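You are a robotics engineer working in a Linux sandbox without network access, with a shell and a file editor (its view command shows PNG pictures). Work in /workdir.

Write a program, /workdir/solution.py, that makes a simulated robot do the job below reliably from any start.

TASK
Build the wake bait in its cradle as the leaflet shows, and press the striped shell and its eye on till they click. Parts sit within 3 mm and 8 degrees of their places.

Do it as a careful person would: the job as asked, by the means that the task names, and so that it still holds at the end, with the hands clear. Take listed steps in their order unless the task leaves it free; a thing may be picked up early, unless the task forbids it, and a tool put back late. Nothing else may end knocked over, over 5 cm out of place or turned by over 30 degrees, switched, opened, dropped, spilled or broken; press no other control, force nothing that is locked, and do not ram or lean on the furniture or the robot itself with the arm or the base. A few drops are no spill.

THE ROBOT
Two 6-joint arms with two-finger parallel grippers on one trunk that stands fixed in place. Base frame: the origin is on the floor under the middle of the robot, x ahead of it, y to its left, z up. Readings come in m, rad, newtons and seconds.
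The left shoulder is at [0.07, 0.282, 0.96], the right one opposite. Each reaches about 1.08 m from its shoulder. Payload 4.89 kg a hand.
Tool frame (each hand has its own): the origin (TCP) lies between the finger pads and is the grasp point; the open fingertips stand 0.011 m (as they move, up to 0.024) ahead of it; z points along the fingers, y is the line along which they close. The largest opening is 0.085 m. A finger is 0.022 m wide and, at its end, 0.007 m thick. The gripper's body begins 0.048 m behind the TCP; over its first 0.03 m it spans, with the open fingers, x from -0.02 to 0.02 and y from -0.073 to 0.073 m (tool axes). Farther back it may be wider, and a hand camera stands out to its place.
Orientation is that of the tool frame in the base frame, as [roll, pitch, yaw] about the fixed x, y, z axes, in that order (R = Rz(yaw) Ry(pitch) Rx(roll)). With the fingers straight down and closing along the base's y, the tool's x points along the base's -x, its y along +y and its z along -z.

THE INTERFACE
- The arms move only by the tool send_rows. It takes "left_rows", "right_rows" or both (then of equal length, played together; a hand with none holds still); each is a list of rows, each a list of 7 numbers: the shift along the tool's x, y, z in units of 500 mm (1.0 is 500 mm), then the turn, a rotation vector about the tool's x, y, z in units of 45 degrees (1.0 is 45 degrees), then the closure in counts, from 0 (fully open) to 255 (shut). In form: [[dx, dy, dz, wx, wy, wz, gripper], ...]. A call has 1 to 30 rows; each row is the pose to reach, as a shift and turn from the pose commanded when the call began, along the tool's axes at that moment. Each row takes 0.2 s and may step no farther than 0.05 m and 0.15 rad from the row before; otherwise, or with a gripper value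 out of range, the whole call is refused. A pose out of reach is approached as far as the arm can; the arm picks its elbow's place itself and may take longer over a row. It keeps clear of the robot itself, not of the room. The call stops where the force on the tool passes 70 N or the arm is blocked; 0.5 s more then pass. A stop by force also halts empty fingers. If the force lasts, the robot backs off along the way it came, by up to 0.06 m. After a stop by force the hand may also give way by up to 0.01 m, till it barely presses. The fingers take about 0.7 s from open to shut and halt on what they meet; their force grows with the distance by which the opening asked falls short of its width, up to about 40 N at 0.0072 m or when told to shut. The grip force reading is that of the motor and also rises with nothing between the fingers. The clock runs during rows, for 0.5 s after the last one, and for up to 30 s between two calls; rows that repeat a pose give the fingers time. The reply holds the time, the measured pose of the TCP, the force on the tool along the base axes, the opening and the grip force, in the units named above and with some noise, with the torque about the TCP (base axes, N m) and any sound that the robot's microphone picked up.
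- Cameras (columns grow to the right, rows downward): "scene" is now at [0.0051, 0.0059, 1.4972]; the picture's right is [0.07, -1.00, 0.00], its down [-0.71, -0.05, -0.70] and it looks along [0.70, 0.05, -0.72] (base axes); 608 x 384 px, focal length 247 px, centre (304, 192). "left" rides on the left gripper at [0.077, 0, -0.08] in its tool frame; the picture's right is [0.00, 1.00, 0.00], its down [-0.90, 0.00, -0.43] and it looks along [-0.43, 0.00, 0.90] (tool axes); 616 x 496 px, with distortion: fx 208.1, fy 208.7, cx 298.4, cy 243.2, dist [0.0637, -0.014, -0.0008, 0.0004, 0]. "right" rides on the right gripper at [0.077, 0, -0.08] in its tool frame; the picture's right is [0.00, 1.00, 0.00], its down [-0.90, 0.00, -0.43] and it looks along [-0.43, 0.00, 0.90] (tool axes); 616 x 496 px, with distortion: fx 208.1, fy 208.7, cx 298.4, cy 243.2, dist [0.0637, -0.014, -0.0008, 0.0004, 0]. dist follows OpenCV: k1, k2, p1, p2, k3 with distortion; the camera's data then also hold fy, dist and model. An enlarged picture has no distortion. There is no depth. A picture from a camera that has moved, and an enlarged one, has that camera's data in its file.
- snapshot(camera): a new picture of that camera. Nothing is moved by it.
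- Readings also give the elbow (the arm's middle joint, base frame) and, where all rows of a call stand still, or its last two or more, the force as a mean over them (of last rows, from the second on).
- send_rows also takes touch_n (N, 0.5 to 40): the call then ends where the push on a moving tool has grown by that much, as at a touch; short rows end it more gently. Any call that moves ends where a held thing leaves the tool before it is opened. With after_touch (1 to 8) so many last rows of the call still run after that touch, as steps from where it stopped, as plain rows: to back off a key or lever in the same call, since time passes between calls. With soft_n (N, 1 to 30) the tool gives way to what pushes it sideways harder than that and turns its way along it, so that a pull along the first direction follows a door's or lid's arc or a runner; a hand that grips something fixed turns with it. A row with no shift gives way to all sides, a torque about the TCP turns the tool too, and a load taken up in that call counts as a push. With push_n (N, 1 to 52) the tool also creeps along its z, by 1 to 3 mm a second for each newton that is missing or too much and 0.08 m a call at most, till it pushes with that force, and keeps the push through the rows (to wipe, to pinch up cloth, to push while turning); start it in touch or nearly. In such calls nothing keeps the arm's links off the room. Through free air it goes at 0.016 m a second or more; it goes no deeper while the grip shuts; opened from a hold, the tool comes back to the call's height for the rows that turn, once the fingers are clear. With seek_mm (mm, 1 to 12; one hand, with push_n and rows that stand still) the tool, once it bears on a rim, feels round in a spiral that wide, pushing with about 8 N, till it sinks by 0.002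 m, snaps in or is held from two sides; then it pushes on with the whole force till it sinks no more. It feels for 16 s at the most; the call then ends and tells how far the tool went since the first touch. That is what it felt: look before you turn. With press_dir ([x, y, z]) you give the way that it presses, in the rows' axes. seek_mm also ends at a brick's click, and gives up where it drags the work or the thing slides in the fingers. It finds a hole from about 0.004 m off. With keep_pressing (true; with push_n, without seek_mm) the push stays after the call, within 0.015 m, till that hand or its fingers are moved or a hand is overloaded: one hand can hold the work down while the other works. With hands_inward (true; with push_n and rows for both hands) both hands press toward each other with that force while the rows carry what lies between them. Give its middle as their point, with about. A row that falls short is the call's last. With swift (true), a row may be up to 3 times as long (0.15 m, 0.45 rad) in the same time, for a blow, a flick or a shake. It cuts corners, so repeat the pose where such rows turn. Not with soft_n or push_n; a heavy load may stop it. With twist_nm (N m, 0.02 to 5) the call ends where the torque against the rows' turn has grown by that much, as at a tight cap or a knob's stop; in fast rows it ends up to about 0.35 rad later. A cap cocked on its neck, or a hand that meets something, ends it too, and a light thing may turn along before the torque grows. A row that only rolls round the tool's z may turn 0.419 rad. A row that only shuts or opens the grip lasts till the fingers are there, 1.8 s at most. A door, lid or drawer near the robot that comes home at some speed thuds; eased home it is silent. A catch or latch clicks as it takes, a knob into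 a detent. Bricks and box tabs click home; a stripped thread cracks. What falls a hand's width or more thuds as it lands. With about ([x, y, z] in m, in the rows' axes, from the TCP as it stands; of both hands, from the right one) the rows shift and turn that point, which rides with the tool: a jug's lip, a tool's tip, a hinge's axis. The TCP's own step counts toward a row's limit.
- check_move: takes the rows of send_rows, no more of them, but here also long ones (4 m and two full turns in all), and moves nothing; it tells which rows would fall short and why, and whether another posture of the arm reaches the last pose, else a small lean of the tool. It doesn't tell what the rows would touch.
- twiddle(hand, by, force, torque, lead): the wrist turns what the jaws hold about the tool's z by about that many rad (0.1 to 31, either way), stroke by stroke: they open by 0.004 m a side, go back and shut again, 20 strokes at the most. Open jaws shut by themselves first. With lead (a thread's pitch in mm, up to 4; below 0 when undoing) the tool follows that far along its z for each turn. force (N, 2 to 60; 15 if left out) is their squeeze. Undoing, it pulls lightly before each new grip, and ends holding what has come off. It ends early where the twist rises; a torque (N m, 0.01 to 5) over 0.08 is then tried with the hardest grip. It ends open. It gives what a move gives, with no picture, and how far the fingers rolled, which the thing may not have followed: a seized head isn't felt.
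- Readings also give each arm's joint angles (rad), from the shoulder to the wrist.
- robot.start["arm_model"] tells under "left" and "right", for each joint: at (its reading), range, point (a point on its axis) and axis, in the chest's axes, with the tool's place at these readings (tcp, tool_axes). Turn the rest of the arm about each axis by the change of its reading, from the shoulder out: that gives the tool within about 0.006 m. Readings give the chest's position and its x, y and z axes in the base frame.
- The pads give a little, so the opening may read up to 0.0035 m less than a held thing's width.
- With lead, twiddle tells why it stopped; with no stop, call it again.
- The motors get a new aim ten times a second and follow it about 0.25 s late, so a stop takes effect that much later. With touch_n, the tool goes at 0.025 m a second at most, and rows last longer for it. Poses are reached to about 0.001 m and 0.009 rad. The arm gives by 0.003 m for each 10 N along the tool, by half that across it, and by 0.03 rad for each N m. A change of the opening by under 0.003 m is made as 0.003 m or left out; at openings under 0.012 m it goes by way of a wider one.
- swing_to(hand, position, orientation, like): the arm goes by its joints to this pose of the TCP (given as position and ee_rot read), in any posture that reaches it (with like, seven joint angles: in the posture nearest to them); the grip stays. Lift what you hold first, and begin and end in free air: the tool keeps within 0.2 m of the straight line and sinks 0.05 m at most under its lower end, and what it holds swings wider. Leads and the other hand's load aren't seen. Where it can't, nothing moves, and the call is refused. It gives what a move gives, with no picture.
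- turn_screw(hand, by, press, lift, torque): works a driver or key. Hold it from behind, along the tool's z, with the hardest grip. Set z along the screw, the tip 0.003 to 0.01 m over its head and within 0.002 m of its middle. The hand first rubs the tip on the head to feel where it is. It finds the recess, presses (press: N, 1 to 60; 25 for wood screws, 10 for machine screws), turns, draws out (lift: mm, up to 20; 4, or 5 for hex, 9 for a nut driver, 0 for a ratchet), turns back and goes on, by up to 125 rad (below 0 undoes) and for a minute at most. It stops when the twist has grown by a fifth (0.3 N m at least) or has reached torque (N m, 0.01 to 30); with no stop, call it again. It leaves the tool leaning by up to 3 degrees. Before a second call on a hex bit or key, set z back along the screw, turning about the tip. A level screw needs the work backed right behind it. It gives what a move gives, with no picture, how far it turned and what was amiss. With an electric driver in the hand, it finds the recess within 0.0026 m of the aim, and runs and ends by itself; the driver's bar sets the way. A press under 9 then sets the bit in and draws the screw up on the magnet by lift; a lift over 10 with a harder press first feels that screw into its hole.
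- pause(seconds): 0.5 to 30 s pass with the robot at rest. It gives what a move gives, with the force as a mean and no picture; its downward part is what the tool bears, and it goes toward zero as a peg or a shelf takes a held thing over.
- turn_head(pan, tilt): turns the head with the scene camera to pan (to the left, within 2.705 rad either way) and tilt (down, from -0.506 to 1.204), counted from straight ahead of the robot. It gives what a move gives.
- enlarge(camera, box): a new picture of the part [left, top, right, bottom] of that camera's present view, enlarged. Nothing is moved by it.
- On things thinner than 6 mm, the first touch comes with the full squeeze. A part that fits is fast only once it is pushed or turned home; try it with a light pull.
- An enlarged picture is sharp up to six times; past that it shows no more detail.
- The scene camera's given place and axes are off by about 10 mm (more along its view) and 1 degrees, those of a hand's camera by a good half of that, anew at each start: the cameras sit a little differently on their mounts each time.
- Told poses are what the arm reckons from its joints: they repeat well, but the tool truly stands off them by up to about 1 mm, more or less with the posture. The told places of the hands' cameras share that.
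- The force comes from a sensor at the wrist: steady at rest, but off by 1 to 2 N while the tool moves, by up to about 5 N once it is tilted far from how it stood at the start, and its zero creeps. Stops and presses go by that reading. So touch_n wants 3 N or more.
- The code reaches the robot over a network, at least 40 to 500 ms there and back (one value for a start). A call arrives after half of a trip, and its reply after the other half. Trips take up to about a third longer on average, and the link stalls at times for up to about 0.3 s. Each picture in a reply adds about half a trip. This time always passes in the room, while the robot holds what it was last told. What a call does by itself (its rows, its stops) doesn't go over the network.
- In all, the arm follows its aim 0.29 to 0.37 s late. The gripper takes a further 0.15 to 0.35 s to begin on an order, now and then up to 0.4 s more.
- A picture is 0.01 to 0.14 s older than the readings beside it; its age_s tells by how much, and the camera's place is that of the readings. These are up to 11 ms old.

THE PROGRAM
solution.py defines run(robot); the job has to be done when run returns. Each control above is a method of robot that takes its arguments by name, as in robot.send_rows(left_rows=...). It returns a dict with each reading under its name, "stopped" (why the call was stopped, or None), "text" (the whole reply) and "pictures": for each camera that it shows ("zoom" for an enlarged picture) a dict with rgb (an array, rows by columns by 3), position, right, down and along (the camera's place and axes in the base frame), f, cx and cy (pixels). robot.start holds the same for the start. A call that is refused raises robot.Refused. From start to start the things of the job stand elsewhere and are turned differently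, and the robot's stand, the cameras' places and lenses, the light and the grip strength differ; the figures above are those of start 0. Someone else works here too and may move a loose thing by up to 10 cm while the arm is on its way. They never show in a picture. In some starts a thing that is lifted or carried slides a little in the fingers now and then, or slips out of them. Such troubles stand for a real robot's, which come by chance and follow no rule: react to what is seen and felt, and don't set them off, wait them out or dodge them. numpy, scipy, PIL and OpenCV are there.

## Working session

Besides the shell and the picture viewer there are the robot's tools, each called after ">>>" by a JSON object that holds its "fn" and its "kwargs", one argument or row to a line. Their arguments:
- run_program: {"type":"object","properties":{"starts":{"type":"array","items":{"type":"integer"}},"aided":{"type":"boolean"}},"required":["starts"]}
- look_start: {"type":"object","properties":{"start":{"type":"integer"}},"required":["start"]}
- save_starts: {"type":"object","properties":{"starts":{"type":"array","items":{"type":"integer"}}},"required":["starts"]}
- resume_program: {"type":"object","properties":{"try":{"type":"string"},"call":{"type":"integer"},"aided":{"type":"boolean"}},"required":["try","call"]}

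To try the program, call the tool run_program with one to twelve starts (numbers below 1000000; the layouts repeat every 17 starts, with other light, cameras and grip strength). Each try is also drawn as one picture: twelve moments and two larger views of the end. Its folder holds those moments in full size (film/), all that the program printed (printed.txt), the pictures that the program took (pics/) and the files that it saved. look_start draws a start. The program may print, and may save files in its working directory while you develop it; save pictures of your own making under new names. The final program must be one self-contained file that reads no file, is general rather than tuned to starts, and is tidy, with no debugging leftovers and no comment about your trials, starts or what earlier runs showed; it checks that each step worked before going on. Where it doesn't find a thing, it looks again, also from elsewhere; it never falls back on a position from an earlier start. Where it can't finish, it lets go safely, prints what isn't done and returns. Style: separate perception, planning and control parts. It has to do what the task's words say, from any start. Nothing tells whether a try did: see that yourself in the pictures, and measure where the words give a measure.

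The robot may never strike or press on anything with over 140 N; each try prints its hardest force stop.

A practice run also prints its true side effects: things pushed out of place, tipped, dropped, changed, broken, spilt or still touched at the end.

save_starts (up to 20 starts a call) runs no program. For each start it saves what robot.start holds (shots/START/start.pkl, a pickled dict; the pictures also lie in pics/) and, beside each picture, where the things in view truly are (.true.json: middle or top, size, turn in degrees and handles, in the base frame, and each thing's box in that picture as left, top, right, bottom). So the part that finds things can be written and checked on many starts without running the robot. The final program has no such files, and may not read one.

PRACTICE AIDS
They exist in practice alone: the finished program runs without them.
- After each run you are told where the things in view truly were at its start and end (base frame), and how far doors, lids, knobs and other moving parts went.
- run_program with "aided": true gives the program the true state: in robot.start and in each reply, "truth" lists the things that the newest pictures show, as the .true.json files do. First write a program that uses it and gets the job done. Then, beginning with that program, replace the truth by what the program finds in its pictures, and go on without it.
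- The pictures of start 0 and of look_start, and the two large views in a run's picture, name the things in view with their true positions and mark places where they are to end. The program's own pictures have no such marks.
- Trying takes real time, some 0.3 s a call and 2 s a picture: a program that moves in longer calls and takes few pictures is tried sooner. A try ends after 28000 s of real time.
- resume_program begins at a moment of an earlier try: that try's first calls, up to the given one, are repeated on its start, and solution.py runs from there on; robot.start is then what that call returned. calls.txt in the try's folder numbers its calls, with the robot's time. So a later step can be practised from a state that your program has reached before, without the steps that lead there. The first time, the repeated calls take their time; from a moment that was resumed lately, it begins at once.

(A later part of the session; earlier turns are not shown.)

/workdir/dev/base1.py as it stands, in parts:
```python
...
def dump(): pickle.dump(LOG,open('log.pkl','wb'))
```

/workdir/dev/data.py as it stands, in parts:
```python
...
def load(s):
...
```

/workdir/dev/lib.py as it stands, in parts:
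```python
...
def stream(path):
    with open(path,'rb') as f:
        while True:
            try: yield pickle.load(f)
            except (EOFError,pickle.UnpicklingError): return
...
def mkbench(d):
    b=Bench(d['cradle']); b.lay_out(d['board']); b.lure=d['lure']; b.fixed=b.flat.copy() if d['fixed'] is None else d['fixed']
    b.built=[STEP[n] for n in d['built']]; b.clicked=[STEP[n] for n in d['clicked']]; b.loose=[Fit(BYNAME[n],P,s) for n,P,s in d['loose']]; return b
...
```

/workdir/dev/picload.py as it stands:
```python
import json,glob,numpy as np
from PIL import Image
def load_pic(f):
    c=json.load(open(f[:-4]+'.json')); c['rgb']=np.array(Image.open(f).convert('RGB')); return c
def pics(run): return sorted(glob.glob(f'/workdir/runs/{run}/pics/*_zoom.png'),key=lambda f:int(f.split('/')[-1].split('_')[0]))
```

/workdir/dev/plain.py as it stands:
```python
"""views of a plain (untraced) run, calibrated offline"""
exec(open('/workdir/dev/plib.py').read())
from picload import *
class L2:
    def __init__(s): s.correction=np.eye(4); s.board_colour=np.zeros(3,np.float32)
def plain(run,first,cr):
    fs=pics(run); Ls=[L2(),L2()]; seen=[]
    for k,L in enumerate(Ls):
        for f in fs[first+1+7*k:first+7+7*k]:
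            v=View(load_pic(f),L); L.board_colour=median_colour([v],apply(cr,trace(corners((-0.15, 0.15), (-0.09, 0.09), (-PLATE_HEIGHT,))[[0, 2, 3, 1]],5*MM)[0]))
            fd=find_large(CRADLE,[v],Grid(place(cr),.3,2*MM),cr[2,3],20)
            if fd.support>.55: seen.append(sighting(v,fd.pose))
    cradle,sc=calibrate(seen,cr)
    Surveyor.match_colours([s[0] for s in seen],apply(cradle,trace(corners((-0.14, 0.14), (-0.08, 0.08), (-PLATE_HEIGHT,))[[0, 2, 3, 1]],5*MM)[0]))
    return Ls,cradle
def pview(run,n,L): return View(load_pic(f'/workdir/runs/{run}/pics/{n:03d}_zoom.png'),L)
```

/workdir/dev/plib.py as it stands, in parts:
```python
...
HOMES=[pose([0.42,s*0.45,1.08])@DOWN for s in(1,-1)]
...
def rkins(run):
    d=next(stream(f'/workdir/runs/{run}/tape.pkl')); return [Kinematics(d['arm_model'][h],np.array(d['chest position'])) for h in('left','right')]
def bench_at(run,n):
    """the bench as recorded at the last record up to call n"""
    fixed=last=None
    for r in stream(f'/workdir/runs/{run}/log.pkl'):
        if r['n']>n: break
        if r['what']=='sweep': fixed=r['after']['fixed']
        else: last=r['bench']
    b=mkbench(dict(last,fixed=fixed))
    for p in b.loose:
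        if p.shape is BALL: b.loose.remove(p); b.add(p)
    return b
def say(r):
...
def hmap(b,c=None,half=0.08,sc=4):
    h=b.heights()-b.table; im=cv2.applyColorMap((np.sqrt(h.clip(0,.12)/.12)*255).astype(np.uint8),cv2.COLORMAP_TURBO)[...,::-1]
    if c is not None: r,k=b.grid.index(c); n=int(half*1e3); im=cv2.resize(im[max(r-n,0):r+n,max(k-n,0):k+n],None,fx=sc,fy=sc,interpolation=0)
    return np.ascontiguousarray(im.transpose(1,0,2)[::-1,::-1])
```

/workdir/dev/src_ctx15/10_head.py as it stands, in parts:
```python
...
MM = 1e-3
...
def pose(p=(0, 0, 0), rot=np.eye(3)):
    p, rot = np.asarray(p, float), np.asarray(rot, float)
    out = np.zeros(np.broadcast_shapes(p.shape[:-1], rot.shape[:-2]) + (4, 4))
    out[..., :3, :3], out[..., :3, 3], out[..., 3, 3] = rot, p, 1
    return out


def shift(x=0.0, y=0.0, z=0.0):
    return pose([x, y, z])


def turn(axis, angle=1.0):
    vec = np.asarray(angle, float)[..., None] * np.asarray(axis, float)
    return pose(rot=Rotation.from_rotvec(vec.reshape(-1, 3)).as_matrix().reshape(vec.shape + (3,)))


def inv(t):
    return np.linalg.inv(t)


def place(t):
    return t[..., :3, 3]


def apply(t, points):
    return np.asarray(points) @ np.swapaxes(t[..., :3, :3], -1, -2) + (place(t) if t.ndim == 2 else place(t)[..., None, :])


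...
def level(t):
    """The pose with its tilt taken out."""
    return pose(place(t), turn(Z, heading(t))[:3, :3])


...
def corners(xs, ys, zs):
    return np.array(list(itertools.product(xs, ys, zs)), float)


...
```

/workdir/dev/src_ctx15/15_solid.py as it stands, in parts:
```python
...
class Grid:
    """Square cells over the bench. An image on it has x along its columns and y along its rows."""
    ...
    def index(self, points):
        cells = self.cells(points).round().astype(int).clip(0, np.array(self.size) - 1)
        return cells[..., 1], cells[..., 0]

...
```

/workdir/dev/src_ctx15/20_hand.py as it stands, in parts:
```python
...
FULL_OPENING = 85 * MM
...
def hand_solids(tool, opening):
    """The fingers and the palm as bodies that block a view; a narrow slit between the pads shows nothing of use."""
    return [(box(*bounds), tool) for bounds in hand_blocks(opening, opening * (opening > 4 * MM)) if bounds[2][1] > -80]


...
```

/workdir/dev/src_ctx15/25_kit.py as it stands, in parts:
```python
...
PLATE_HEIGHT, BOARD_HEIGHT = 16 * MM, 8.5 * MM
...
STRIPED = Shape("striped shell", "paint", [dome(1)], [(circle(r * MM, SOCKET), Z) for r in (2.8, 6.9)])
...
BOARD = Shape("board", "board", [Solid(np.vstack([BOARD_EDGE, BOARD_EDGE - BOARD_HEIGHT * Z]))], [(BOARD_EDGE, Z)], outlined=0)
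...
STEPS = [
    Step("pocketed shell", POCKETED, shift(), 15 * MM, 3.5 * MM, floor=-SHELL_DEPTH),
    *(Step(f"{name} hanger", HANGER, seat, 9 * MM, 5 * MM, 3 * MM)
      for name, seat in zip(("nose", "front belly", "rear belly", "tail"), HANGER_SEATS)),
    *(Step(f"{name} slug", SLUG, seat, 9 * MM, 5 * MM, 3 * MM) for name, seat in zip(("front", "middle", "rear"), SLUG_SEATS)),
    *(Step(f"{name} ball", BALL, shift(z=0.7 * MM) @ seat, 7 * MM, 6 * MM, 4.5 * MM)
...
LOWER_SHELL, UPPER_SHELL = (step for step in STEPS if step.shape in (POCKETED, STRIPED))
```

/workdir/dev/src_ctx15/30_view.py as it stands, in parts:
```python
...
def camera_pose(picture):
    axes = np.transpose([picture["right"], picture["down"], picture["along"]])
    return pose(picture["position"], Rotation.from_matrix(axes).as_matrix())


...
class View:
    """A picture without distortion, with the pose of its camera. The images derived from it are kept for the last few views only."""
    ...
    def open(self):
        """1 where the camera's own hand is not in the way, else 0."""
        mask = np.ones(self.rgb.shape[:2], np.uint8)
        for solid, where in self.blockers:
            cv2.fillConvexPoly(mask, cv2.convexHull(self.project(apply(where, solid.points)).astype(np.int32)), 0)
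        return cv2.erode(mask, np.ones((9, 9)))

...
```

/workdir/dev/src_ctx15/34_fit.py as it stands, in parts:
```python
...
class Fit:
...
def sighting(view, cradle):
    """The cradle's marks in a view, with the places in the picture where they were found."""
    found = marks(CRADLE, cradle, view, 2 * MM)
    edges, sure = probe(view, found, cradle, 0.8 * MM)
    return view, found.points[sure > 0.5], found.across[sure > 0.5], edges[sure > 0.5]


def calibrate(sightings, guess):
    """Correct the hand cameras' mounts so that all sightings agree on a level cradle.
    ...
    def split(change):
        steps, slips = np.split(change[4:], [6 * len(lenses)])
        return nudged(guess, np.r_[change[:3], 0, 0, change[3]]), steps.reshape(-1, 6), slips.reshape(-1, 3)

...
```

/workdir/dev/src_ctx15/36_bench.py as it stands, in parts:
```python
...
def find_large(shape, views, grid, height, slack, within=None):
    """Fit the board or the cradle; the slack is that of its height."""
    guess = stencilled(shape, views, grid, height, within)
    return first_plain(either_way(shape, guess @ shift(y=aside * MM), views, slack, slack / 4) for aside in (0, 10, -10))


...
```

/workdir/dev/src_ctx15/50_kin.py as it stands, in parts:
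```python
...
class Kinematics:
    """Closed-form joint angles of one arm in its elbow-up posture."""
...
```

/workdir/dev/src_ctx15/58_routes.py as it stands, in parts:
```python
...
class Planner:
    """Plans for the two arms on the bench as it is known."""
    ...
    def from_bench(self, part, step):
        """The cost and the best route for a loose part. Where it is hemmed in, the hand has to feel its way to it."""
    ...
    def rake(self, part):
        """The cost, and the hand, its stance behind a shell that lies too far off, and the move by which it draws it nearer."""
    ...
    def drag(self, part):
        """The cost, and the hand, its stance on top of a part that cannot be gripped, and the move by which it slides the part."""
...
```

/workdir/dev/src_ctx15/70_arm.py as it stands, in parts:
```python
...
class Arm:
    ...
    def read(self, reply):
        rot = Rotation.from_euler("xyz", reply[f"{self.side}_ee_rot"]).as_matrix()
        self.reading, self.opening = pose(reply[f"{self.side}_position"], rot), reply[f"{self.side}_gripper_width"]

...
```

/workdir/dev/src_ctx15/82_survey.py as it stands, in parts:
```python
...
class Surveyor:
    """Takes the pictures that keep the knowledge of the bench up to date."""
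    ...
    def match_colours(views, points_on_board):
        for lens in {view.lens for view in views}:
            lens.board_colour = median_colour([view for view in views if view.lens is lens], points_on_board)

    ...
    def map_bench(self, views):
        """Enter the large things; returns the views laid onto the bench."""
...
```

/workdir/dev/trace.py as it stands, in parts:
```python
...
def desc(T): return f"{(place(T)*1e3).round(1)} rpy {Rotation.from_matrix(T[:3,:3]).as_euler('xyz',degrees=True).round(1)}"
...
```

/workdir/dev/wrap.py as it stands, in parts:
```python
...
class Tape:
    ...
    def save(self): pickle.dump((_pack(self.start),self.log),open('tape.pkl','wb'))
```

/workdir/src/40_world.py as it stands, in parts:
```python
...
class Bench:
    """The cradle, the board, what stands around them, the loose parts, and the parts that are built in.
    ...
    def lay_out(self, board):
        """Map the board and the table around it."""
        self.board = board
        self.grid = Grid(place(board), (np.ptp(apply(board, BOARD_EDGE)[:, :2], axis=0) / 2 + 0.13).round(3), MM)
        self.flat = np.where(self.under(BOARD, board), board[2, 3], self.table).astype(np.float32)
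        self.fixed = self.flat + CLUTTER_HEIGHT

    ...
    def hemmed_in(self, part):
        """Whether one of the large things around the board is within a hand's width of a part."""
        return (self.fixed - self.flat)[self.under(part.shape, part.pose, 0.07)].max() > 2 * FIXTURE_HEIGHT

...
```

```bash
cd /workdir && for r in 024_start16 031_start16 032_start33; do echo == $r; tail -30 runs/$r/printed.txt | cut -c1-160 | grep -i "strip\|built\|done" ; done; python3 - <<'E'
import json,glob
for s in [16]+list(range(200,260)):
    if s%17!=16 and s!=16: continue
    for f in sorted(glob.glob(f'shots/{s}/pics/*scene.true.json')):
        d=json.load(open(f))
        things=d if isinstance(d,list) else d.get('things',d)
        for t in things:
            if 'striped' in str(t): print(s,t)
E
```

```text
== 024_start16
== 031_start16
The wake bait is built; the striped shell and the eye have clicked.
== 032_start33
The wake bait is built; the striped shell and the eye have clicked.
16 {'name': 'striped lure shell', 'centre': [1.033, -0.142, 0.758], 'size': [0.19, 0.053, 0.018], 'yaw': 83.0, 'tilt': 0, 'foot_top_z': [0.749, 0.766], 'box': [331, 167, 366, 176]}
203 {'name': 'striped lure shell', 'centre': [1.033, -0.142, 0.758], 'size': [0.19, 0.053, 0.018], 'yaw': 83.0, 'tilt': 0, 'foot_top_z': [0.749, 0.766], 'box': [325, 165, 362, 174]}
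220 {'name': 'striped lure shell', 'centre': [1.033, -0.142, 0.758], 'size': [0.19, 0.053, 0.018], 'yaw': 83.0, 'tilt': 0, 'foot_top_z': [0.749, 0.766], 'box': [313, 151, 355, 160]}
237 {'name': 'striped lure shell', 'centre': [1.033, -0.142, 0.758], 'size': [0.19, 0.053, 0.018], 'yaw': 83.0, 'tilt': 0, 'foot_top_z': [0.749, 0.766], 'box': [326, 160, 367, 170]}
254 {'name': 'striped lure shell', 'centre': [1.033, -0.142, 0.758], 'size': [0.19, 0.053, 0.018], 'yaw': 83.0, 'tilt': 0, 'foot_top_z': [0.749, 0.766], 'box': [320, 158, 359, 167]}
```

```bash
cd /workdir && cat src/80_crew.py && grep -n "def look" -A32 src/70_arm.py && cat src/36_bench.py
```

```text
# ======================================================================================
# Control: both arms at the bench
# ======================================================================================

class Crew:
    """The two arms, of which one works while the other waits at home."""

    def __init__(self, arms, bench):
        self.arms, self.bench = arms, bench
        self.planner = Planner([arm.kin for arm in arms], [arm.home for arm in arms], bench)

    def partner(self, arm):
        return self.arms[arm is self.arms[0]]

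    def holder(self):
        return next((arm for arm in self.arms if arm.load), None)

    def heard_click(self):
        """Whether something has snapped in since this was last asked."""
        clicked = any("snap" in arm.heard for arm in self.arms)
        for arm in self.arms:
            arm.heard = ""
        return clicked

    def travel(self, arm, goal, alone=True):
        """Move a hand through free air, by way of its home if there is no other way.

        A hand that cannot even get home feels its way up, so that it may from there.
        """
        other = self.partner(arm)
        if alone:
            self.park(other)
        load = apply(arm.load.held, arm.load.shape.bulk[::3]) if arm.load else np.zeros((1, 3))
        path = functools.partial(plan_path, arm.kin, opening=arm.opening, terrain=self.planner.terrain(),
                                 other=arm_cloud(other.kin, other.tool, other.opening), load=load)
        for stops in ([goal], [arm.home, goal]):
            legs = [path(a, b) for a, b in zip([arm.tool, *stops], stops)]
            if all(leg is not None for leg in legs):
                return arm.follow(np.vstack(legs))
        if legs[0] is None:
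            arm.feel(arm.kin.raised(arm.tool, min(arm.tool[2, 3] + 0.06, arm.home[2, 3])), 3 * MM)
        raise Trouble(f"there is no free way for the {arm.side} hand")

    def park(self, arm):
        if distance(arm.tool, arm.home) > 0.02:
            self.travel(arm, arm.home, alone=False)

    def view(self, target, direction, reach, span, arm=None, yaw=None, bearing=0.12):
        """A picture of a point from about this direction and distance, by the arm that is best placed for it."""
        options = []
        for each in [arm] if arm else self.arms:
            tool, cost = plan_view(each.kin, each.camera.mount, each.kin.split(each.tool)[1] if yaw is None else yaw,
                                   target, direction, reach, self.planner.terrain(), bearing)
            crowding = 2 * ramp(np.linalg.norm((target - place(self.partner(each).home))[:2]), 0.42, 0.28)
            options.append((cost + crowding + 0.8 * (distance(each.tool, each.home) < 0.02), tool, each))
        _, tool, arm = cheaper(*options)
        if tool is None:
            raise Trouble("no camera can get a view there")
        self.travel(arm, tool)
        arm.jaws(FULL_OPENING)
        return arm.look(target, span)


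123:    def look(self, target, span):
124-        """A picture of the given width around a point."""
125-        picture = self.call("enlarge", camera=self.side, box=self.camera.frame(self.tool, target, span))["pictures"]["zoom"]
126-        self.drift = inv(self.reading) @ camera_pose(picture) @ inv(self.camera.told_mount)
127-        return View(picture, self.camera, hand_solids(self.tool, self.opening))
128-
129-
# ======================================================================================
# Perception: the bench and the large things on it
# ======================================================================================

def board_edge(board, margin):
    return apply(board, BOARD_EDGE + np.sign(BOARD_EDGE) * margin)


def consensus(layers, least=1):
    """The mean of overhead images where at least so many views reach, else 0."""
    count = total = 0
    for layer in layers:
        reached = np.isfinite(layer)
        count, total = count + reached.astype(np.uint8), total + np.where(reached, layer, 0)
    return np.where(count >= least, total / np.maximum(count, 1), 0).astype(np.float32)


def morphed(mask, operation, disc):
    return cv2.morphologyEx(mask.astype(np.uint8), operation, disc) > 0


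SEEN, SURE, PLAIN = 0.4, 0.6, 0.7   # supports: enough where a thing is expected, enough anywhere, and enough to stop searching


def stencilled(shape, views, grid, height, within=None, without=()):
    """The level pose in which the outline of a large thing best holds its colour, seen within one area and outside some others."""
    def layer(view):
        allowed = True if within is None else grid.footprint(view.cast(within, height))
        for area in without:
            allowed &= ~grid.footprint(view.cast(area, height), 4 * MM)
        return view.overhead(view.tint(shape.tint), grid, height) * allowed

    colour, body = consensus(map(layer, views)), shape.solids[0].points
    stencil, turns, scores = Grid((0, 0), (np.ptp(body) // grid.cell // 1.5 + 6) * grid.cell, grid.cell), spins(90)[:45], []
    for at in turns:
        inside, grown = (stencil.footprint(apply(at, body), margin) for margin in (0, 15 * MM))
        kernel = inside / inside.sum() - 0.7 * (grown & ~inside) / (grown & ~inside).sum()
        scores.append(cv2.filter2D(colour, -1, kernel, borderType=cv2.BORDER_CONSTANT))
    i, row, column = np.unravel_index(np.argmax(scores), np.shape(scores))
    return pose(grid.point(column, row, height)) @ turns[i]


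def either_way(shape, guess, views, slack, tilt_slack):
    """The better fit of a large thing from a guess and from that guess end for end; the slacks are those of height and tilt."""
    reaches = [reach for reach in (12, 6, 3, 1.5, 0.8) if reach * MM > 0.8 * views[0].pixel_size(place(guess))]
    fits = [fit(shape, guess @ flip, views, reaches, (20, 20, slack, tilt_slack, tilt_slack, 10)) for flip in spins(2)]
    return max(fits, key=lambda each: each.support)


def first_plain(fits):
    """The first of some fits that is plain, else the best of them."""
    best = None
    for found in fits:
        best = found if best is None or found.support > best.support else best
        if best.support > PLAIN:
            break
    return best


def find_large(shape, views, grid, height, slack, within=None):
    """Fit the board or the cradle; the slack is that of its height."""
    guess = stencilled(shape, views, grid, height, within)
    return first_plain(either_way(shape, guess @ shift(y=aside * MM), views, slack, slack / 4) for aside in (0, 10, -10))


def find_shell(shape, overturned, views, grid, floor, *areas):
    """Fit a shell that lies on a floor, or else one that leans on something or lies on top of it."""
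    look, side = (shape.underside, FLIPS[1]) if overturned else (shape, FLIPS[0])
    rest = floor - apply(side, shape.bulk)[:, 2].min()

    def leaning(rise):
        guess = stencilled(look, views, grid, rest + rise + 4 * MM * (look.tint == "paint"), *areas)
        guess[2, 3] = rest + rise
        rolls = np.array([0, -0.35, 0.35, -0.7, 0.7, -1.05, 1.05] if rise else [0])
        fits = [either_way(shape, guess @ turn(X, roll) @ side, views, *((15, 12) if rise else (3, 0.75))) for roll in rolls]
        return max(fits, key=lambda each: each.support)

    return first_plain(leaning(rise * MM) for rise in (0, 8, 16, 25, 35, 45))


def median_colour(views, points):
    """The logarithmic colour that most of the points show."""
    colours = np.vstack([sample(view.soft, view.project(points)[None])[0][view.sees(points)] for view in views])
    return np.log(np.median(colours, 0) + 10)


def stands(views, grid, board):
    """The cells on which the wooden stands are; the lip counts with the stand that it hides."""
    layers = [consensus((view.overhead(view.tint("wood") + view.tint("lime"), grid, board[2, 3] + height) for view in views), 2)
              for height in (0.5 * FIXTURE_HEIGHT, 0.9 * FIXTURE_HEIGHT)]
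    mask = morphed((np.max(layers, 0) > 0.65) & grid.footprint(apply(board, BOARD_EDGE)), cv2.MORPH_OPEN, grid.disc(2 * MM))
    return morphed(mask, cv2.MORPH_CLOSE, grid.disc(3 * MM))


def bare_table(views, grid, board):
    """The cells where the views show the same green as right around the board."""
    rim = trace(board_edge(board, 15 * MM), 5 * MM)[0] - BOARD_HEIGHT * Z

    def greenness(view):
        a, b, light = view.colour()
        colour = blur(np.dstack([(b - a) / 2, light]), 2.5)
        green, light = cv2.split(colour - np.median(sample(colour, view.project(rim[view.sees(rim)])[None])[0], 0))
        return view.overhead(ramp(abs(green), 0.026, 0.018) * ramp(light, -0.6, -0.4), grid, rim[0, 2])

    return consensus(greenness(view) for view in views if view.sees(rim).sum() > 20) > 0.4


def clutter(free, grid):
    """The cells of the large things that stand on the table, from those that are seen to be free."""
    free = morphed(free, cv2.MORPH_OPEN, grid.disc(4 * MM))
    front = np.argmax(free.mean(0) > 0.3)
    taken = ~free & (np.arange(free.shape[1]) > front)
    return morphed(morphed(taken, cv2.MORPH_OPEN, grid.disc(18 * MM)), cv2.MORPH_DILATE, grid.disc(2 * MM))
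```

```bash
cd /workdir && ls runs/043_start322/pics/*_zoom.png | wc -l; python3 - <<'E'
import json,glob,numpy as np
fs=sorted(glob.glob('runs/043_start322/pics/*_zoom.json'),key=lambda f:int(f.split('/')[-1].split('_')[0]))
for i,f in enumerate(fs):
    c=json.load(open(f)); o=np.array(c['position']); a=np.array(c['along']); t=o+a*(0.75-o[2])/a[2]
    if i<75 or i>len(fs)-50: print(i,f.split('/')[-1][:4],o.round(2),t[:2].round(2),round(c['f']))
E
tail -5 runs/043_start322/calls.txt | cut -c1-200
```

```text
265
0 005_ [ 0.01 -0.    1.5 ] [ 0.81 -0.  ] 599
1 008_ [0.83 0.01 1.1 ] [0.79 0.17] 390
2 010_ [0.84 0.02 1.03] [0.87 0.15] 495
3 013_ [0.69 0.03 0.99] [ 0.83 -0.01] 543
4 015_ [0.79 0.16 0.99] [ 0.91 -0.01] 539
5 018_ [0.84 0.02 1.03] [0.84 0.15] 496
6 021_ [0.85 0.12 1.01] [0.82 0.05] 543
7 027_ [ 0.75 -0.08  1.  ] [ 0.77 -0.04] 516
8 032_ [0.84 0.02 1.1 ] [ 0.84 -0.07] 421
9 035_ [0.83 0.03 1.04] [ 0.83 -0.11] 496
10 038_ [0.68 0.03 1.  ] [0.83 0.06] 543
11 040_ [ 0.78 -0.11  1.  ] [0.9  0.07] 535
12 043_ [0.83 0.03 1.04] [ 0.83 -0.11] 495
13 045_ [0.84 0.01 1.04] [0.81 0.01] 544
14 050_ [0.82 0.02 1.04] [0.7  0.09] 491
15 052_ [0.84 0.03 1.18] [0.84 0.07] 300
16 058_ [0.75 0.32 1.05] [0.9  0.32] 360
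17 060_ [0.9  0.32 1.05] [0.93 0.45] 361
18 063_ [1.04 0.32 1.05] [0.96 0.32] 385
19 065_ [1.   0.19 1.04] [0.94 0.23] 370
20 067_ [0.9  0.17 1.05] [0.77 0.24] 359
21 070_ [0.75 0.17 1.05] [0.63 0.24] 360
22 072_ [0.75 0.03 1.05] [0.65 0.13] 360
23 074_ [0.9  0.03 1.05] [0.8  0.13] 360
24 077_ [1.   0.05 1.04] [1.   0.08] 389
25 079_ [ 0.98 -0.06  1.03] [ 1.04 -0.05] 389
26 081_ [ 0.9  -0.12  1.05] [ 0.85 -0.05] 386
27 084_ [ 0.75 -0.12  1.05] [0.68 0.01] 359
28 086_ [ 0.75 -0.26  1.05] [ 0.74 -0.18] 382
29 090_ [ 0.89 -0.26  1.06] [ 0.93 -0.4 ] 359
30 093_ [ 1.04 -0.26  1.06] [ 0.96 -0.26] 386
31 096_ [ 0.89 -0.18  0.96] [ 0.8  -0.23] 1076
32 098_ [ 0.79 -0.09  0.93] [ 0.79 -0.24] 1038
33 102_ [ 0.79 -0.27  0.93] [ 0.95 -0.21] 1052
34 104_ [ 0.96 -0.21  0.96] [ 0.91 -0.29] 1036
35 106_ [ 0.87 -0.12  0.94] [ 0.87 -0.28] 1038
36 109_ [ 0.87 -0.3   0.93] [ 1.01 -0.27] 1030
37 111_ [ 0.81 -0.13  0.96] [ 0.86 -0.16] 1042
38 114_ [ 0.72 -0.04  0.94] [ 0.87 -0.17] 1075
39 116_ [ 0.72 -0.22  0.93] [ 0.87 -0.18] 1030
40 120_ [ 0.97 -0.08  0.96] [ 0.89 -0.13] 1067
41 122_ [0.88 0.   0.93] [ 0.87 -0.15] 1038
42 124_ [ 0.88 -0.17  0.94] [ 0.89 -0.15] 1034
43 127_ [0.85 0.21 0.97] [0.84 0.15] 1075
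44 129_ [0.76 0.3  0.94] [0.78 0.19] 1104
45 131_ [0.75 0.12 0.95] [0.79 0.14] 1050
46 133_ [ 0.86 -0.21  0.98] [ 0.8  -0.31] 1044
47 136_ [ 0.76 -0.13  0.95] [ 0.76 -0.3 ] 1038
48 138_ [ 0.76 -0.3   0.95] [ 0.82 -0.29] 1050
49 142_ [0.9  0.2  0.97] [0.87 0.28] 1066
50 144_ [0.81 0.29 0.94] [0.96 0.25] 1037
51 146_ [0.81 0.12 0.94] [0.97 0.22] 1051
52 148_ [0.78 0.24 0.95] [0.84 0.24] 1028
53 151_ [0.69 0.32 0.93] [0.84 0.26] 1052
54 153_ [0.69 0.15 0.93] [0.84 0.22] 1045
55 156_ [ 0.92 -0.23  0.97] [ 0.87 -0.14] 1053
56 159_ [ 0.83 -0.14  0.94] [ 0.84 -0.17] 1034
57 161_ [ 0.83 -0.32  0.94] [ 0.82 -0.16] 1037
58 163_ [0.81 0.21 0.97] [0.7  0.23] 1088
59 165_ [0.71 0.3  0.94] [0.73 0.22] 1093
60 168_ [0.71 0.12 0.94] [0.72 0.18] 1087
61 170_ [0.79 0.   0.96] [0.69 0.  ] 1084
62 172_ [0.69 0.09 0.94] [0.71 0.03] 1078
63 174_ [ 0.69 -0.08  0.94] [ 0.71 -0.  ] 1102
64 176_ [0.78 0.07 0.96] [0.68 0.1 ] 1066
65 179_ [0.68 0.16 0.93] [0.7  0.12] 1064
66 181_ [ 0.68 -0.02  0.93] [0.7  0.06] 1093
67 183_ [ 0.92 -0.07  0.97] [ 0.82 -0.04] 1075
68 185_ [0.83 0.02 0.95] [ 0.8  -0.06] 1012
69 187_ [ 0.82 -0.15  0.95] [ 0.84 -0.07] 1093
70 192_ [0.91 0.21 0.95] [0.87 0.28] 1041
71 194_ [0.82 0.29 0.92] [0.96 0.23] 1052
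72 196_ [0.81 0.12 0.92] [0.96 0.19] 1053
73 199_ [0.77 0.02 0.95] [0.81 0.05] 1043
74 201_ [0.68 0.1  0.92] [0.82 0.07] 1037
216 658_ [1.04 0.32 1.05] [0.96 0.32] 385
217 660_ [1.   0.2  1.04] [0.94 0.23] 369
218 662_ [0.9  0.17 1.05] [0.78 0.24] 360
219 664_ [0.75 0.17 1.05] [0.63 0.25] 359
220 666_ [0.75 0.03 1.05] [0.65 0.13] 361
221 668_ [0.9  0.03 1.05] [0.8  0.13] 357
222 670_ [1.   0.05 1.04] [1.   0.08] 390
223 673_ [ 0.98 -0.06  1.03] [ 1.04 -0.05] 388
224 675_ [ 0.9  -0.12  1.05] [ 0.85 -0.05] 385
225 677_ [ 0.75 -0.12  1.05] [0.68 0.01] 360
226 679_ [ 0.75 -0.26  1.05] [ 0.74 -0.18] 383
227 682_ [ 0.89 -0.26  1.06] [ 0.93 -0.4 ] 361
228 684_ [ 1.04 -0.26  1.06] [ 0.96 -0.26] 386
229 686_ [0.87 0.03 1.01] [ 0.78 -0.05] 539
230 688_ [0.76 0.13 0.98] [ 0.76 -0.06] 529
231 690_ [ 0.76 -0.06  0.98] [ 0.8  -0.04] 534
232 693_ [0.75 0.32 1.05] [0.89 0.32] 362
233 695_ [0.9  0.31 1.05] [0.94 0.45] 360
234 697_ [1.04 0.32 1.05] [0.96 0.32] 386
235 699_ [1.   0.2  1.04] [0.94 0.23] 368
236 701_ [0.9  0.17 1.05] [0.77 0.24] 359
237 704_ [0.75 0.17 1.05] [0.63 0.24] 360
238 706_ [0.75 0.03 1.05] [0.65 0.13] 360
239 708_ [0.9  0.03 1.05] [0.8  0.13] 359
240 710_ [1.   0.05 1.04] [1.   0.08] 389
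241 712_ [ 0.98 -0.06  1.03] [ 1.04 -0.05] 389
242 714_ [ 0.9  -0.12  1.05] [ 0.85 -0.05] 385
243 716_ [ 0.75 -0.12  1.05] [0.68 0.  ] 360
244 718_ [ 0.75 -0.26  1.05] [ 0.74 -0.18] 381
245 721_ [ 0.89 -0.26  1.06] [ 0.93 -0.4 ] 360
246 723_ [ 1.04 -0.26  1.06] [ 0.96 -0.26] 388
247 725_ [0.87 0.03 1.01] [ 0.78 -0.05] 539
248 727_ [0.77 0.13 0.98] [ 0.76 -0.06] 529
249 729_ [ 0.76 -0.06  0.98] [ 0.81 -0.04] 534
250 732_ [0.75 0.32 1.05] [0.89 0.32] 359
251 734_ [0.9  0.31 1.05] [0.93 0.45] 360
252 737_ [1.04 0.32 1.05] [0.96 0.32] 385
253 739_ [1.   0.2  1.04] [0.94 0.23] 369
254 741_ [0.9  0.17 1.05] [0.77 0.24] 359
255 743_ [0.75 0.17 1.05] [0.63 0.24] 359
256 745_ [0.75 0.03 1.05] [0.65 0.13] 361
257 747_ [0.9  0.03 1.05] [0.8  0.13] 358
258 749_ [1.   0.05 1.04] [1.   0.08] 389
259 751_ [ 0.98 -0.05  1.03] [ 1.04 -0.05] 389
260 753_ [ 0.9  -0.12  1.05] [ 0.85 -0.05] 385
261 755_ [ 0.75 -0.12  1.05] [0.68 0.  ] 360
262 757_ [ 0.75 -0.26  1.05] [ 0.74 -0.18] 382
263 760_ [ 0.89 -0.26  1.06] [ 0.93 -0.4 ] 361
264 762_ [ 1.04 -0.26  1.06] [ 0.96 -0.26] 386
700 1642.5 s enlarge
701 1647.3 s send_rows
702 1647.7 s enlarge
703 1657.4 s send_rows
704 1661.2 s send_rows
```

>>> {"fn": "save_starts", "kwargs": {
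  "starts": [322]
}}

```text
shots/322: start.pkl, pics/000_scene.true.json, pics/000_right.true.json, pics/000_left.true.json
```

```bash
cd /workdir && sed -n 1,75p src/70_arm.py; grep -n "class View" -A40 src/30_view.py; grep -n "HEIGHT\b.*=\|BOARD_EDGE =" src/25_kit.py src/10_head.py
```

```text
# ======================================================================================
# Control: one arm
# ======================================================================================

class Slip(Trouble):
    """What a hand held has left it."""

    def __init__(self, arm):
        super().__init__(f"a part slipped out of the {arm.side} hand")
        self.arm = arm


class Arm:
    """One arm with its gripper and camera."""

    SHIFT_GRAIN, TURN_GRAIN = MM, np.radians(0.5)       # the arm takes its aims in steps of this size

    def __init__(self, robot, side):
        self.robot, self.side = robot, side
        model, chest = robot.start["arm_model"][side], np.array(robot.start["chest position"])
        self.kin = Kinematics(model, chest)
        self.camera = HandCamera(robot.start["pictures"][side], pose(model["tcp"] + chest, np.transpose(model["tool_axes"])))
        self.home = pose([0.42, np.sign(self.kin.base[1]) * 0.45, 1.08]) @ DOWN
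        self.closure, self.load, self.heard = 0, None, ""
        self.drift = np.eye(4)      # from the tool's pose as read to its pose as the last picture tells it
        self.read(robot.start)

    @property
    def tool(self):
        return self.reading @ self.drift

    def read(self, reply):
        rot = Rotation.from_euler("xyz", reply[f"{self.side}_ee_rot"]).as_matrix()
        self.reading, self.opening = pose(reply[f"{self.side}_position"], rot), reply[f"{self.side}_gripper_width"]

    def call(self, control, **arguments):
        try:
            reply = getattr(self.robot, control)(**arguments)
        except self.robot.Refused as refusal:
            raise Trouble(str(refusal)) from refusal
        self.heard += str(reply.get("heard") or "")
        return reply

    def play(self, poses, **options):
        """Send tool poses as rows; returns whether the call ended at a touch."""
        steps = self.drift @ inv(self.tool) @ np.asarray(poses) @ inv(self.drift)
        rows = np.c_[place(steps) / 0.5, rotvec(steps) / (np.pi / 4), np.full(len(steps), self.closure)]
        reply = self.call("send_rows", **{f"{self.side}_rows": rows.tolist()}, **options)
        self.read(reply)
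        stopped = reply["stopped"] or ""
        if "left the tool" in stopped:
            raise Slip(self)
        if stopped and "as was asked" not in stopped:
            raise Surprise(f"the {self.side} hand was stopped: {stopped}")
        return bool(stopped)

    def follow(self, poses):
        """Follow a path through free air and come to rest at its end."""
        for part in np.array_split([*poses, poses[-1]], len(poses) // 24 + 1):
            self.play(part)
            if distance(self.tool, part[-1]) > 8 * MM:
                raise Trouble(f"the {self.side} hand fell short of its way")

    def glide(self, goal, step=0.012):
        """Go straight to a pose. Out of a push the hand lags behind its aim, so it may take more than one call."""
        for _ in range(4):
            self.play([*self.kin.between(self.tool, goal, step, 0.1)[:28], goal])
            if distance(self.tool, goal) < 1.8 * MM:
                return
        raise Trouble(f"the {self.side} hand does not reach its aim")

    def rise_to(self, height):
        if height > self.tool[2, 3] + MM:
            self.glide(shift(z=height - self.tool[2, 3]) @ self.tool, 0.008)

43:class View:
44-    """A picture without distortion, with the pose of its camera. The images derived from it are kept for the last few views only."""
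45-
46-    def __init__(self, picture, lens=None, blockers=()):
47-        self.rgb, self.f = picture["rgb"], picture["f"]
48-        self.centre = np.array([picture["cx"], picture["cy"]]) - 0.5
49-        self.told, self.lens, self.blockers = camera_pose(picture), lens, list(blockers)
50-
51-    @property
52-    def camera(self):
53-        return self.told @ self.lens.correction if self.lens else self.told
54-
55-    @property
56-    def origin(self):
57-        return place(self.camera)
58-
59-    def project(self, points):
60-        local = (points - self.origin) @ self.camera[:3, :3]
61-        return self.f * local[..., :2] / np.maximum(local[..., 2:], 1e-3) + self.centre
62-
63-    def cast(self, points, height):
64-        """Where the rays through some points meet a level."""
65-        rays = points - self.origin
66-        return self.origin + rays * (height - self.origin[2]) / rays[..., 2:]
67-
68-    def pixel_size(self, point):
69-        return max((point - self.origin) @ self.camera[:3, 2], 0.01) / self.f
70-
71-    def inside(self, pixels, border=2):
72-        return ((pixels >= border) & (pixels < np.array(self.rgb.shape[1::-1]) - 1 - border)).all(-1)
73-
74-    def sees(self, points):
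75-        pixels = self.project(points)
76-        return self.inside(pixels) & (sample(self.open, pixels[None])[0] > 0)
77-
78-    @functools.cached_property
79-    def open(self):
80-        """1 where the camera's own hand is not in the way, else 0."""
81-        mask = np.ones(self.rgb.shape[:2], np.uint8)
82-        for solid, where in self.blockers:
83-            cv2.fillConvexPoly(mask, cv2.convexHull(self.project(apply(where, solid.points)).astype(np.int32)), 0)
src/25_kit.py:63:PLATE_HEIGHT, BOARD_HEIGHT = 16 * MM, 8.5 * MM
src/25_kit.py:64:USUAL_HEIGHT = 0.76                                     # of a bench: a first guess for the head's camera
src/25_kit.py:65:FIXTURE_HEIGHT, CLUTTER_HEIGHT, LEAFLET_HEIGHT = 15 * MM, 85 * MM, 320 * MM
src/25_kit.py:71:BOARD_EDGE = rectangle(0.17, 0.28)
src/25_kit.py:72:BOARD = Shape("board", "board", [Solid(np.vstack([BOARD_EDGE, BOARD_EDGE - BOARD_HEIGHT * Z]))], [(BOARD_EDGE, Z)], outlined=0)
```

```bash
cd /workdir && cat > dev/r322.py <<'E'
exec(open('/workdir/dev/plain.py').read())
def rebuild(run,s,cr,board_i,sweep_is,first=1):
    st=pickle.load(open(f'/workdir/shots/{s}/start.pkl','rb')); chest=np.array(st['chest position'])
    K=[Kinematics(st['arm_model'][h],chest) for h in('left','right')]
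    mounts=[inv(pose(np.array(st['arm_model'][h]['tcp'])+chest,np.transpose(st['arm_model'][h]['tool_axes'])))@camera_pose(st['pictures'][h]) for h in('left','right')]
    Ls,cradle=plain(run,first,cr); fs=pics(run)
    lines=open(f'/workdir/runs/{run}/calls.txt').read().splitlines()
    def mk(i,k=None):
        p=load_pic(fs[i])
        if k is None: k=0 if p['position'][1]>cradle[1,3]-0.05 else 1
        return View(p,Ls[k],hand_solids(camera_pose(p)@inv(mounts[k]),FULL_OPENING))
    b=Bench(cradle); middle=place(cradle)-PLATE_HEIGHT*Z
    f=find_large(BOARD,[mk(board_i,1)],Grid(middle,0.6,5*MM),middle[2],1); b.lay_out(shift(z=middle[2]-f.pose[2,3])@level(f.pose))
    class C: bench=b
    S=Surveyor(C); V=[mk(i) for i in sweep_is]
    S.match_colours(V,apply(b.board,corners(np.linspace(-0.16,0.16,17),np.linspace(-0.27,0.27,28),(0,))))
    S.map_bench(V)
    return b,K,V
if __name__=='__main__':
    b,K,V=rebuild('043_start322',322,pose([.836,.025,.766])@turn(Z,-np.pi/2),15,range(250,265))
    print(desc(b.board),desc(b.cradle)); [print(p.shape.name,desc(p.pose),p.support) for p in b.loose]
    pickle.dump((dict(cradle=b.cradle,board=b.board,lure=b.lure,fixed=b.fixed,loose=[(p.shape.name,p.pose,p.support) for p in b.loose]),K),open('/workdir/dev/b322.pkl','wb'))
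    from PIL import Image
    Image.fromarray(hmap(b)).save('/workdir/dev/m.png')
E
time python3 dev/r322.py
```

```text
[884.7  30.3 761.5] rpy [ 0.   0.  -0.5] [825.2  15.2 777.3] rpy [  0.    0.  -90.3]
pocketed shell [826.2  28.  787.3] rpy [  1.1  -0.9 -90.5] 0.7467519044876099
real	1m13.955s
user	1m13.989s
sys	0m0.272s
```

```bash
cd /workdir && python3 - <<'E'
s=open('dev/plain.py').read()
s=s.replace("if fd.support>.55: seen.append(sighting(v,fd.pose))","print(k,f[-12:],round(fd.support,2),desc(fd.pose))\n            if fd.support>.55 and fd.pose[:3,0]@cr[:3,0]>.99: seen.append(sighting(v,fd.pose))")
s=s.replace("cradle,sc=calibrate(seen,cr)","cradle,sc=calibrate(seen,cr); print('scatter',sc,[desc(L.correction) for L in Ls])")
open('dev/plain.py','w').write(s)
E
grep -n "^def calibrate" -B14 -A40 src/*.py | cut -d- -f3- | head -90; python3 - <<'E'
exec(open('/workdir/dev/plain.py').read())
Ls,c=plain('043_start322',1,pose([.836,.025,.766])@turn(Z,-np.pi/2)); print(desc(c))
E
```

```text
    A hanger's barrel fits without its wire, so the wire is also tried to the sides, unless all views show it edge-on.
    """
    sideways = shape is HANGER and any(abs(unit(view.origin - place(at)) @ at[:3, 2]) > 0.3 for view in views)
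    fits = [fit(shape, at @ each, views, *arguments, **options) for each in turn(Z, (0, -0.2, 0.2, -0.4, 0.4)[:5 if sideways else 1])]
    return max(fits, key=lambda each: each.support + 0.05 * (each is fits[0]))


def sighting(view, cradle):
    """The cradle's marks in a view, with the places in the picture where they were found."""
    found = marks(CRADLE, cradle, view, 2 * MM)
    edges, sure = probe(view, found, cradle, 0.8 * MM)
    return view, found.points[sure > 0.5], found.across[sure > 0.5], edges[sure > 0.5]


src/34_fit.py:161:def calibrate(sightings, guess):
    """Correct the hand cameras' mounts so that all sightings agree on a level cradle.

    Each view may be a little off, as the arm is. Returns the cradle's pose and how far the worst view is off.
    """
    lenses = list(dict.fromkeys(view.lens for view, *_ in sightings))

    def split(change):
        steps, slips = np.split(change[4:], [6 * len(lenses)])
        return nudged(guess, np.r_[change[:3], 0, 0, change[3]]), steps.reshape(-1, 6), slips.reshape(-1, 3)

    def misses(change):
        at, steps, slips = split(change)
        for lens, step in zip(lenses, steps):
            lens.correction = nudged(np.eye(4), step)
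        out = [((view.project(apply(at, points) + slip) - edges) * across).sum(1) * view.pixel_size(place(at)) / (0.3 * MM)
               for (view, points, across, edges), slip in zip(sightings, slips)]
        return np.concatenate(out + [steps.ravel() / 0.015, slips.ravel() / POSTURE_ERROR])

    cradle, _, slips = split(least_squares(misses, np.zeros(4 + 6 * len(lenses) + 3 * len(sightings)), x_scale=MM).x)
    return cradle, np.linalg.norm(slips, axis=1).max()


0 010_zoom.png 1.0 [835.4  20.7 762.7] rpy [ -0.7   0.3 -89.7]
0 013_zoom.png 1.0 [834.4  28.1 761.6] rpy [ -0.5   0.7 -89.5]
0 015_zoom.png 1.0 [833.6  25.7 761.3] rpy [ -0.7   0.8 -89.9]
0 018_zoom.png 0.55 [836.3  48.1 763.5] rpy [ 0.  -1.7 90.3]
0 021_zoom.png 1.0 [840.7  21.2 764.6] rpy [  0.4  -0.8 -89.7]
0 027_zoom.png 1.0 [839.7  29.4 765.4] rpy [  1.    0.5 -89.9]
1 035_zoom.png 1.0 [829.9  33.6 773. ] rpy [  0.    1.4 -89.5]
1 038_zoom.png 1.0 [830.7  18.6 772.4] rpy [ -0.5  -0.3 -89.5]
1 040_zoom.png 1.0 [832.1  14.8 768.4] rpy [  0.1  -0.2 -89.3]
1 043_zoom.png 1.0 [830.   33.5 773. ] rpy [ -0.1   1.5 -89.5]
1 045_zoom.png 1.0 [835.8  32.5 774.9] rpy [  0.2   0.7 -89.5]
1 050_zoom.png 1.0 [845.9  26.9 773.3] rpy [  0.3   0.5 -89.5]
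scatter 0.0009089746947862658 ['[ 1.6  1.4 -3. ] rpy [-0.8 -0.5  0.1]', '[5.1 1.9 8.7] rpy [-0.6 -0.   0.5]']
[836.3  25.5 766.1] rpy [  0.   0. -90.]
```

```bash
cd /workdir && sed -i 's/print(k,f\[-12:\],round(fd.support,2),desc(fd.pose))/pass/' dev/plain.py && time python3 dev/r322.py && python3 - <<'E'
exec(open('/workdir/dev/plib.py').read())
d,K=pickle.load(open('/workdir/dev/b322.pkl','rb'))
b=mkbench(dict(d,built=[],clicked=[]))
from PIL import Image
im=hmap(b); im=cv2.resize(im,None,fx=1.4,fy=1.4,interpolation=0)
Image.fromarray(im).save('/workdir/dev/m.png')
E
```

```text
scatter 0.0009089746947862658 ['[ 1.6  1.4 -3. ] rpy [-0.8 -0.5  0.1]', '[5.1 1.9 8.7] rpy [-0.6 -0.   0.5]']
[895.5  26.2 750.1] rpy [ 0.  0. -0.] [836.2  24.9 763.8] rpy [  0.    0.  -89.9]
pocketed shell [837.   25.8 784.7] rpy [  0.4  -0.1 -89.6] 0.6503613563834595
striped shell [1033.6 -140.8  749.3] rpy [-0.  -0.3 82.8] 0.7113522255142972
real	0m52.610s
user	0m52.668s
sys	0m0.202s
```

View /workdir/dev/m.png

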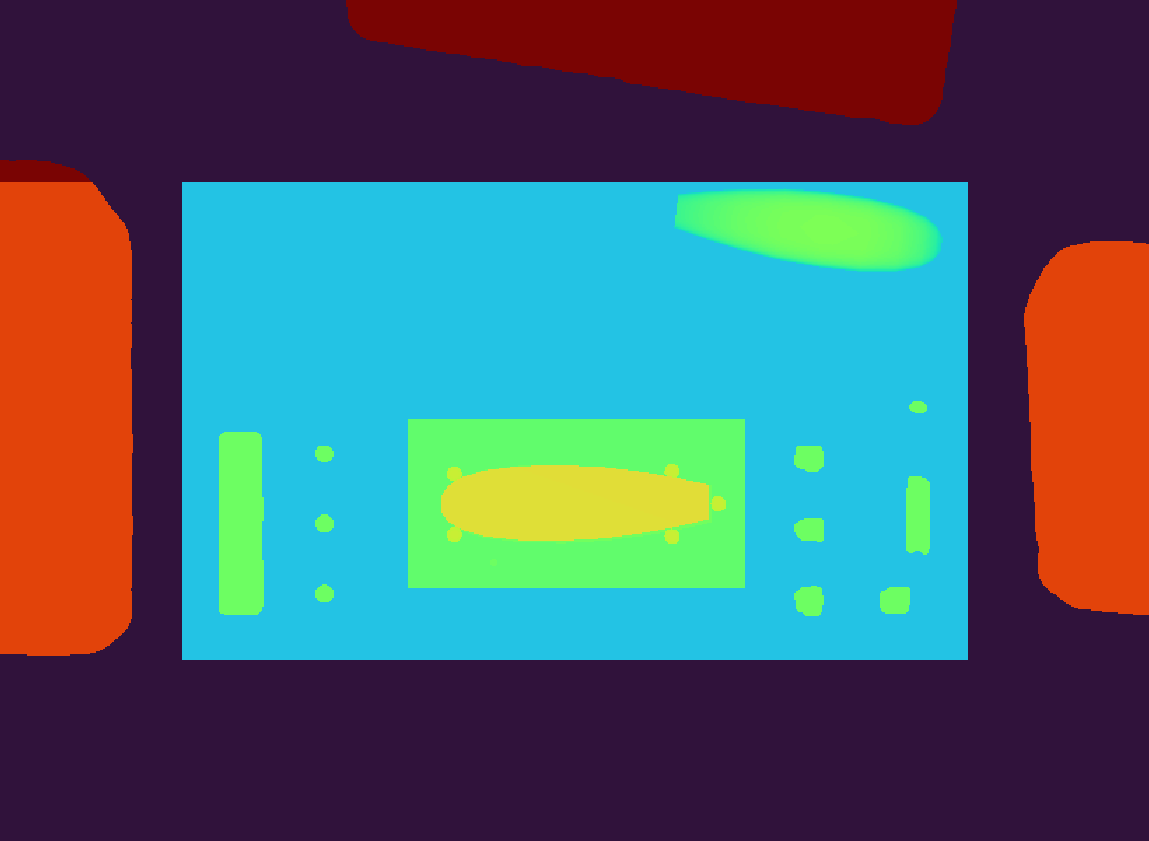

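```bash
cd /workdir && cat > dev/p322.py <<'E'
exec(open('/workdir/dev/plib.py').read())
def b322():
    d,K=pickle.load(open('/workdir/dev/b322.pkl','rb'))
    names=[s.name for s in STEPS[:STEPS.index(UPPER_SHELL)]]
    b=mkbench(dict(d,built=[],clicked=[],loose=[l for l in d['loose'] if 'striped' in l[0]]))
    b.built=list(STEPS[:STEPS.index(UPPER_SHELL)]); return b,K
def report(b,K):
    P=Planner(K,HOMES,b); part=[p for p in b.loose if p.shape is STRIPED][0]
    print(desc(part.pose),'base',K[1].base,'hemmed',b.hemmed_in(part))
    t=time.time(); c,r=P.from_bench(part,UPPER_SHELL); print('pick',c,say(r),round(time.time()-t,1))
    t=time.time(); c,h=P.rake(part); print('rake',c,h and (h[0],desc(h[1].tool),h[2]*1e3),round(time.time()-t,1))
    t=time.time(); c,h=P.drag(part); print('drag',c,h and (h[0],desc(h[1].tool),h[2]*1e3),round(time.time()-t,1))
if __name__=='__main__':
    report(*b322())
    for run in ('031_start16','032_start33'):
        if os.path.exists(f'/workdir/runs/{run}/log.pkl'):
            last=None
            for r in stream(f'/workdir/runs/{run}/log.pkl'):
                if r['what']!='sweep' and len(r['bench']['built'])==12 and last is None: last=r['n']
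            print(run,last); report(bench_at(run,last),rkins(run))
E
python3 dev/p322.py
```

```text
[1033.6 -140.8  749.3] rpy [-0.  -0.3 82.8] base [ 0.06 -0.42  0.96] hemmed True
pick inf NONE 1.6
rake inf None 0.3
drag inf None 1.7
031_start16 402
[1032.9 -140.9  748.5] rpy [ 0.  -0.4 82.9] base [ 0.06 -0.42  0.96] hemmed True
pick inf NONE 1.7
rake 1.734506465444125 (1, '[1067.  -145.2  771.6] rpy [180.  -40.   -7.1]', array([-53.69,   6.7 ,   0.  ])) 0.3
drag inf None 2.0
032_start33 384
[1033.3 -142.4  748.9] rpy [ 0.1 -0.3 82.7] base [ 0.06 -0.42  0.96] hemmed True
pick inf NONE 1.5
rake 1.7202182450753318 (1, '[1067.4 -146.7  772. ] rpy [180.  -40.   -7.3]', array([-53.7 ,   6.86,   0.  ])) 0.2
drag inf None 2.0
```

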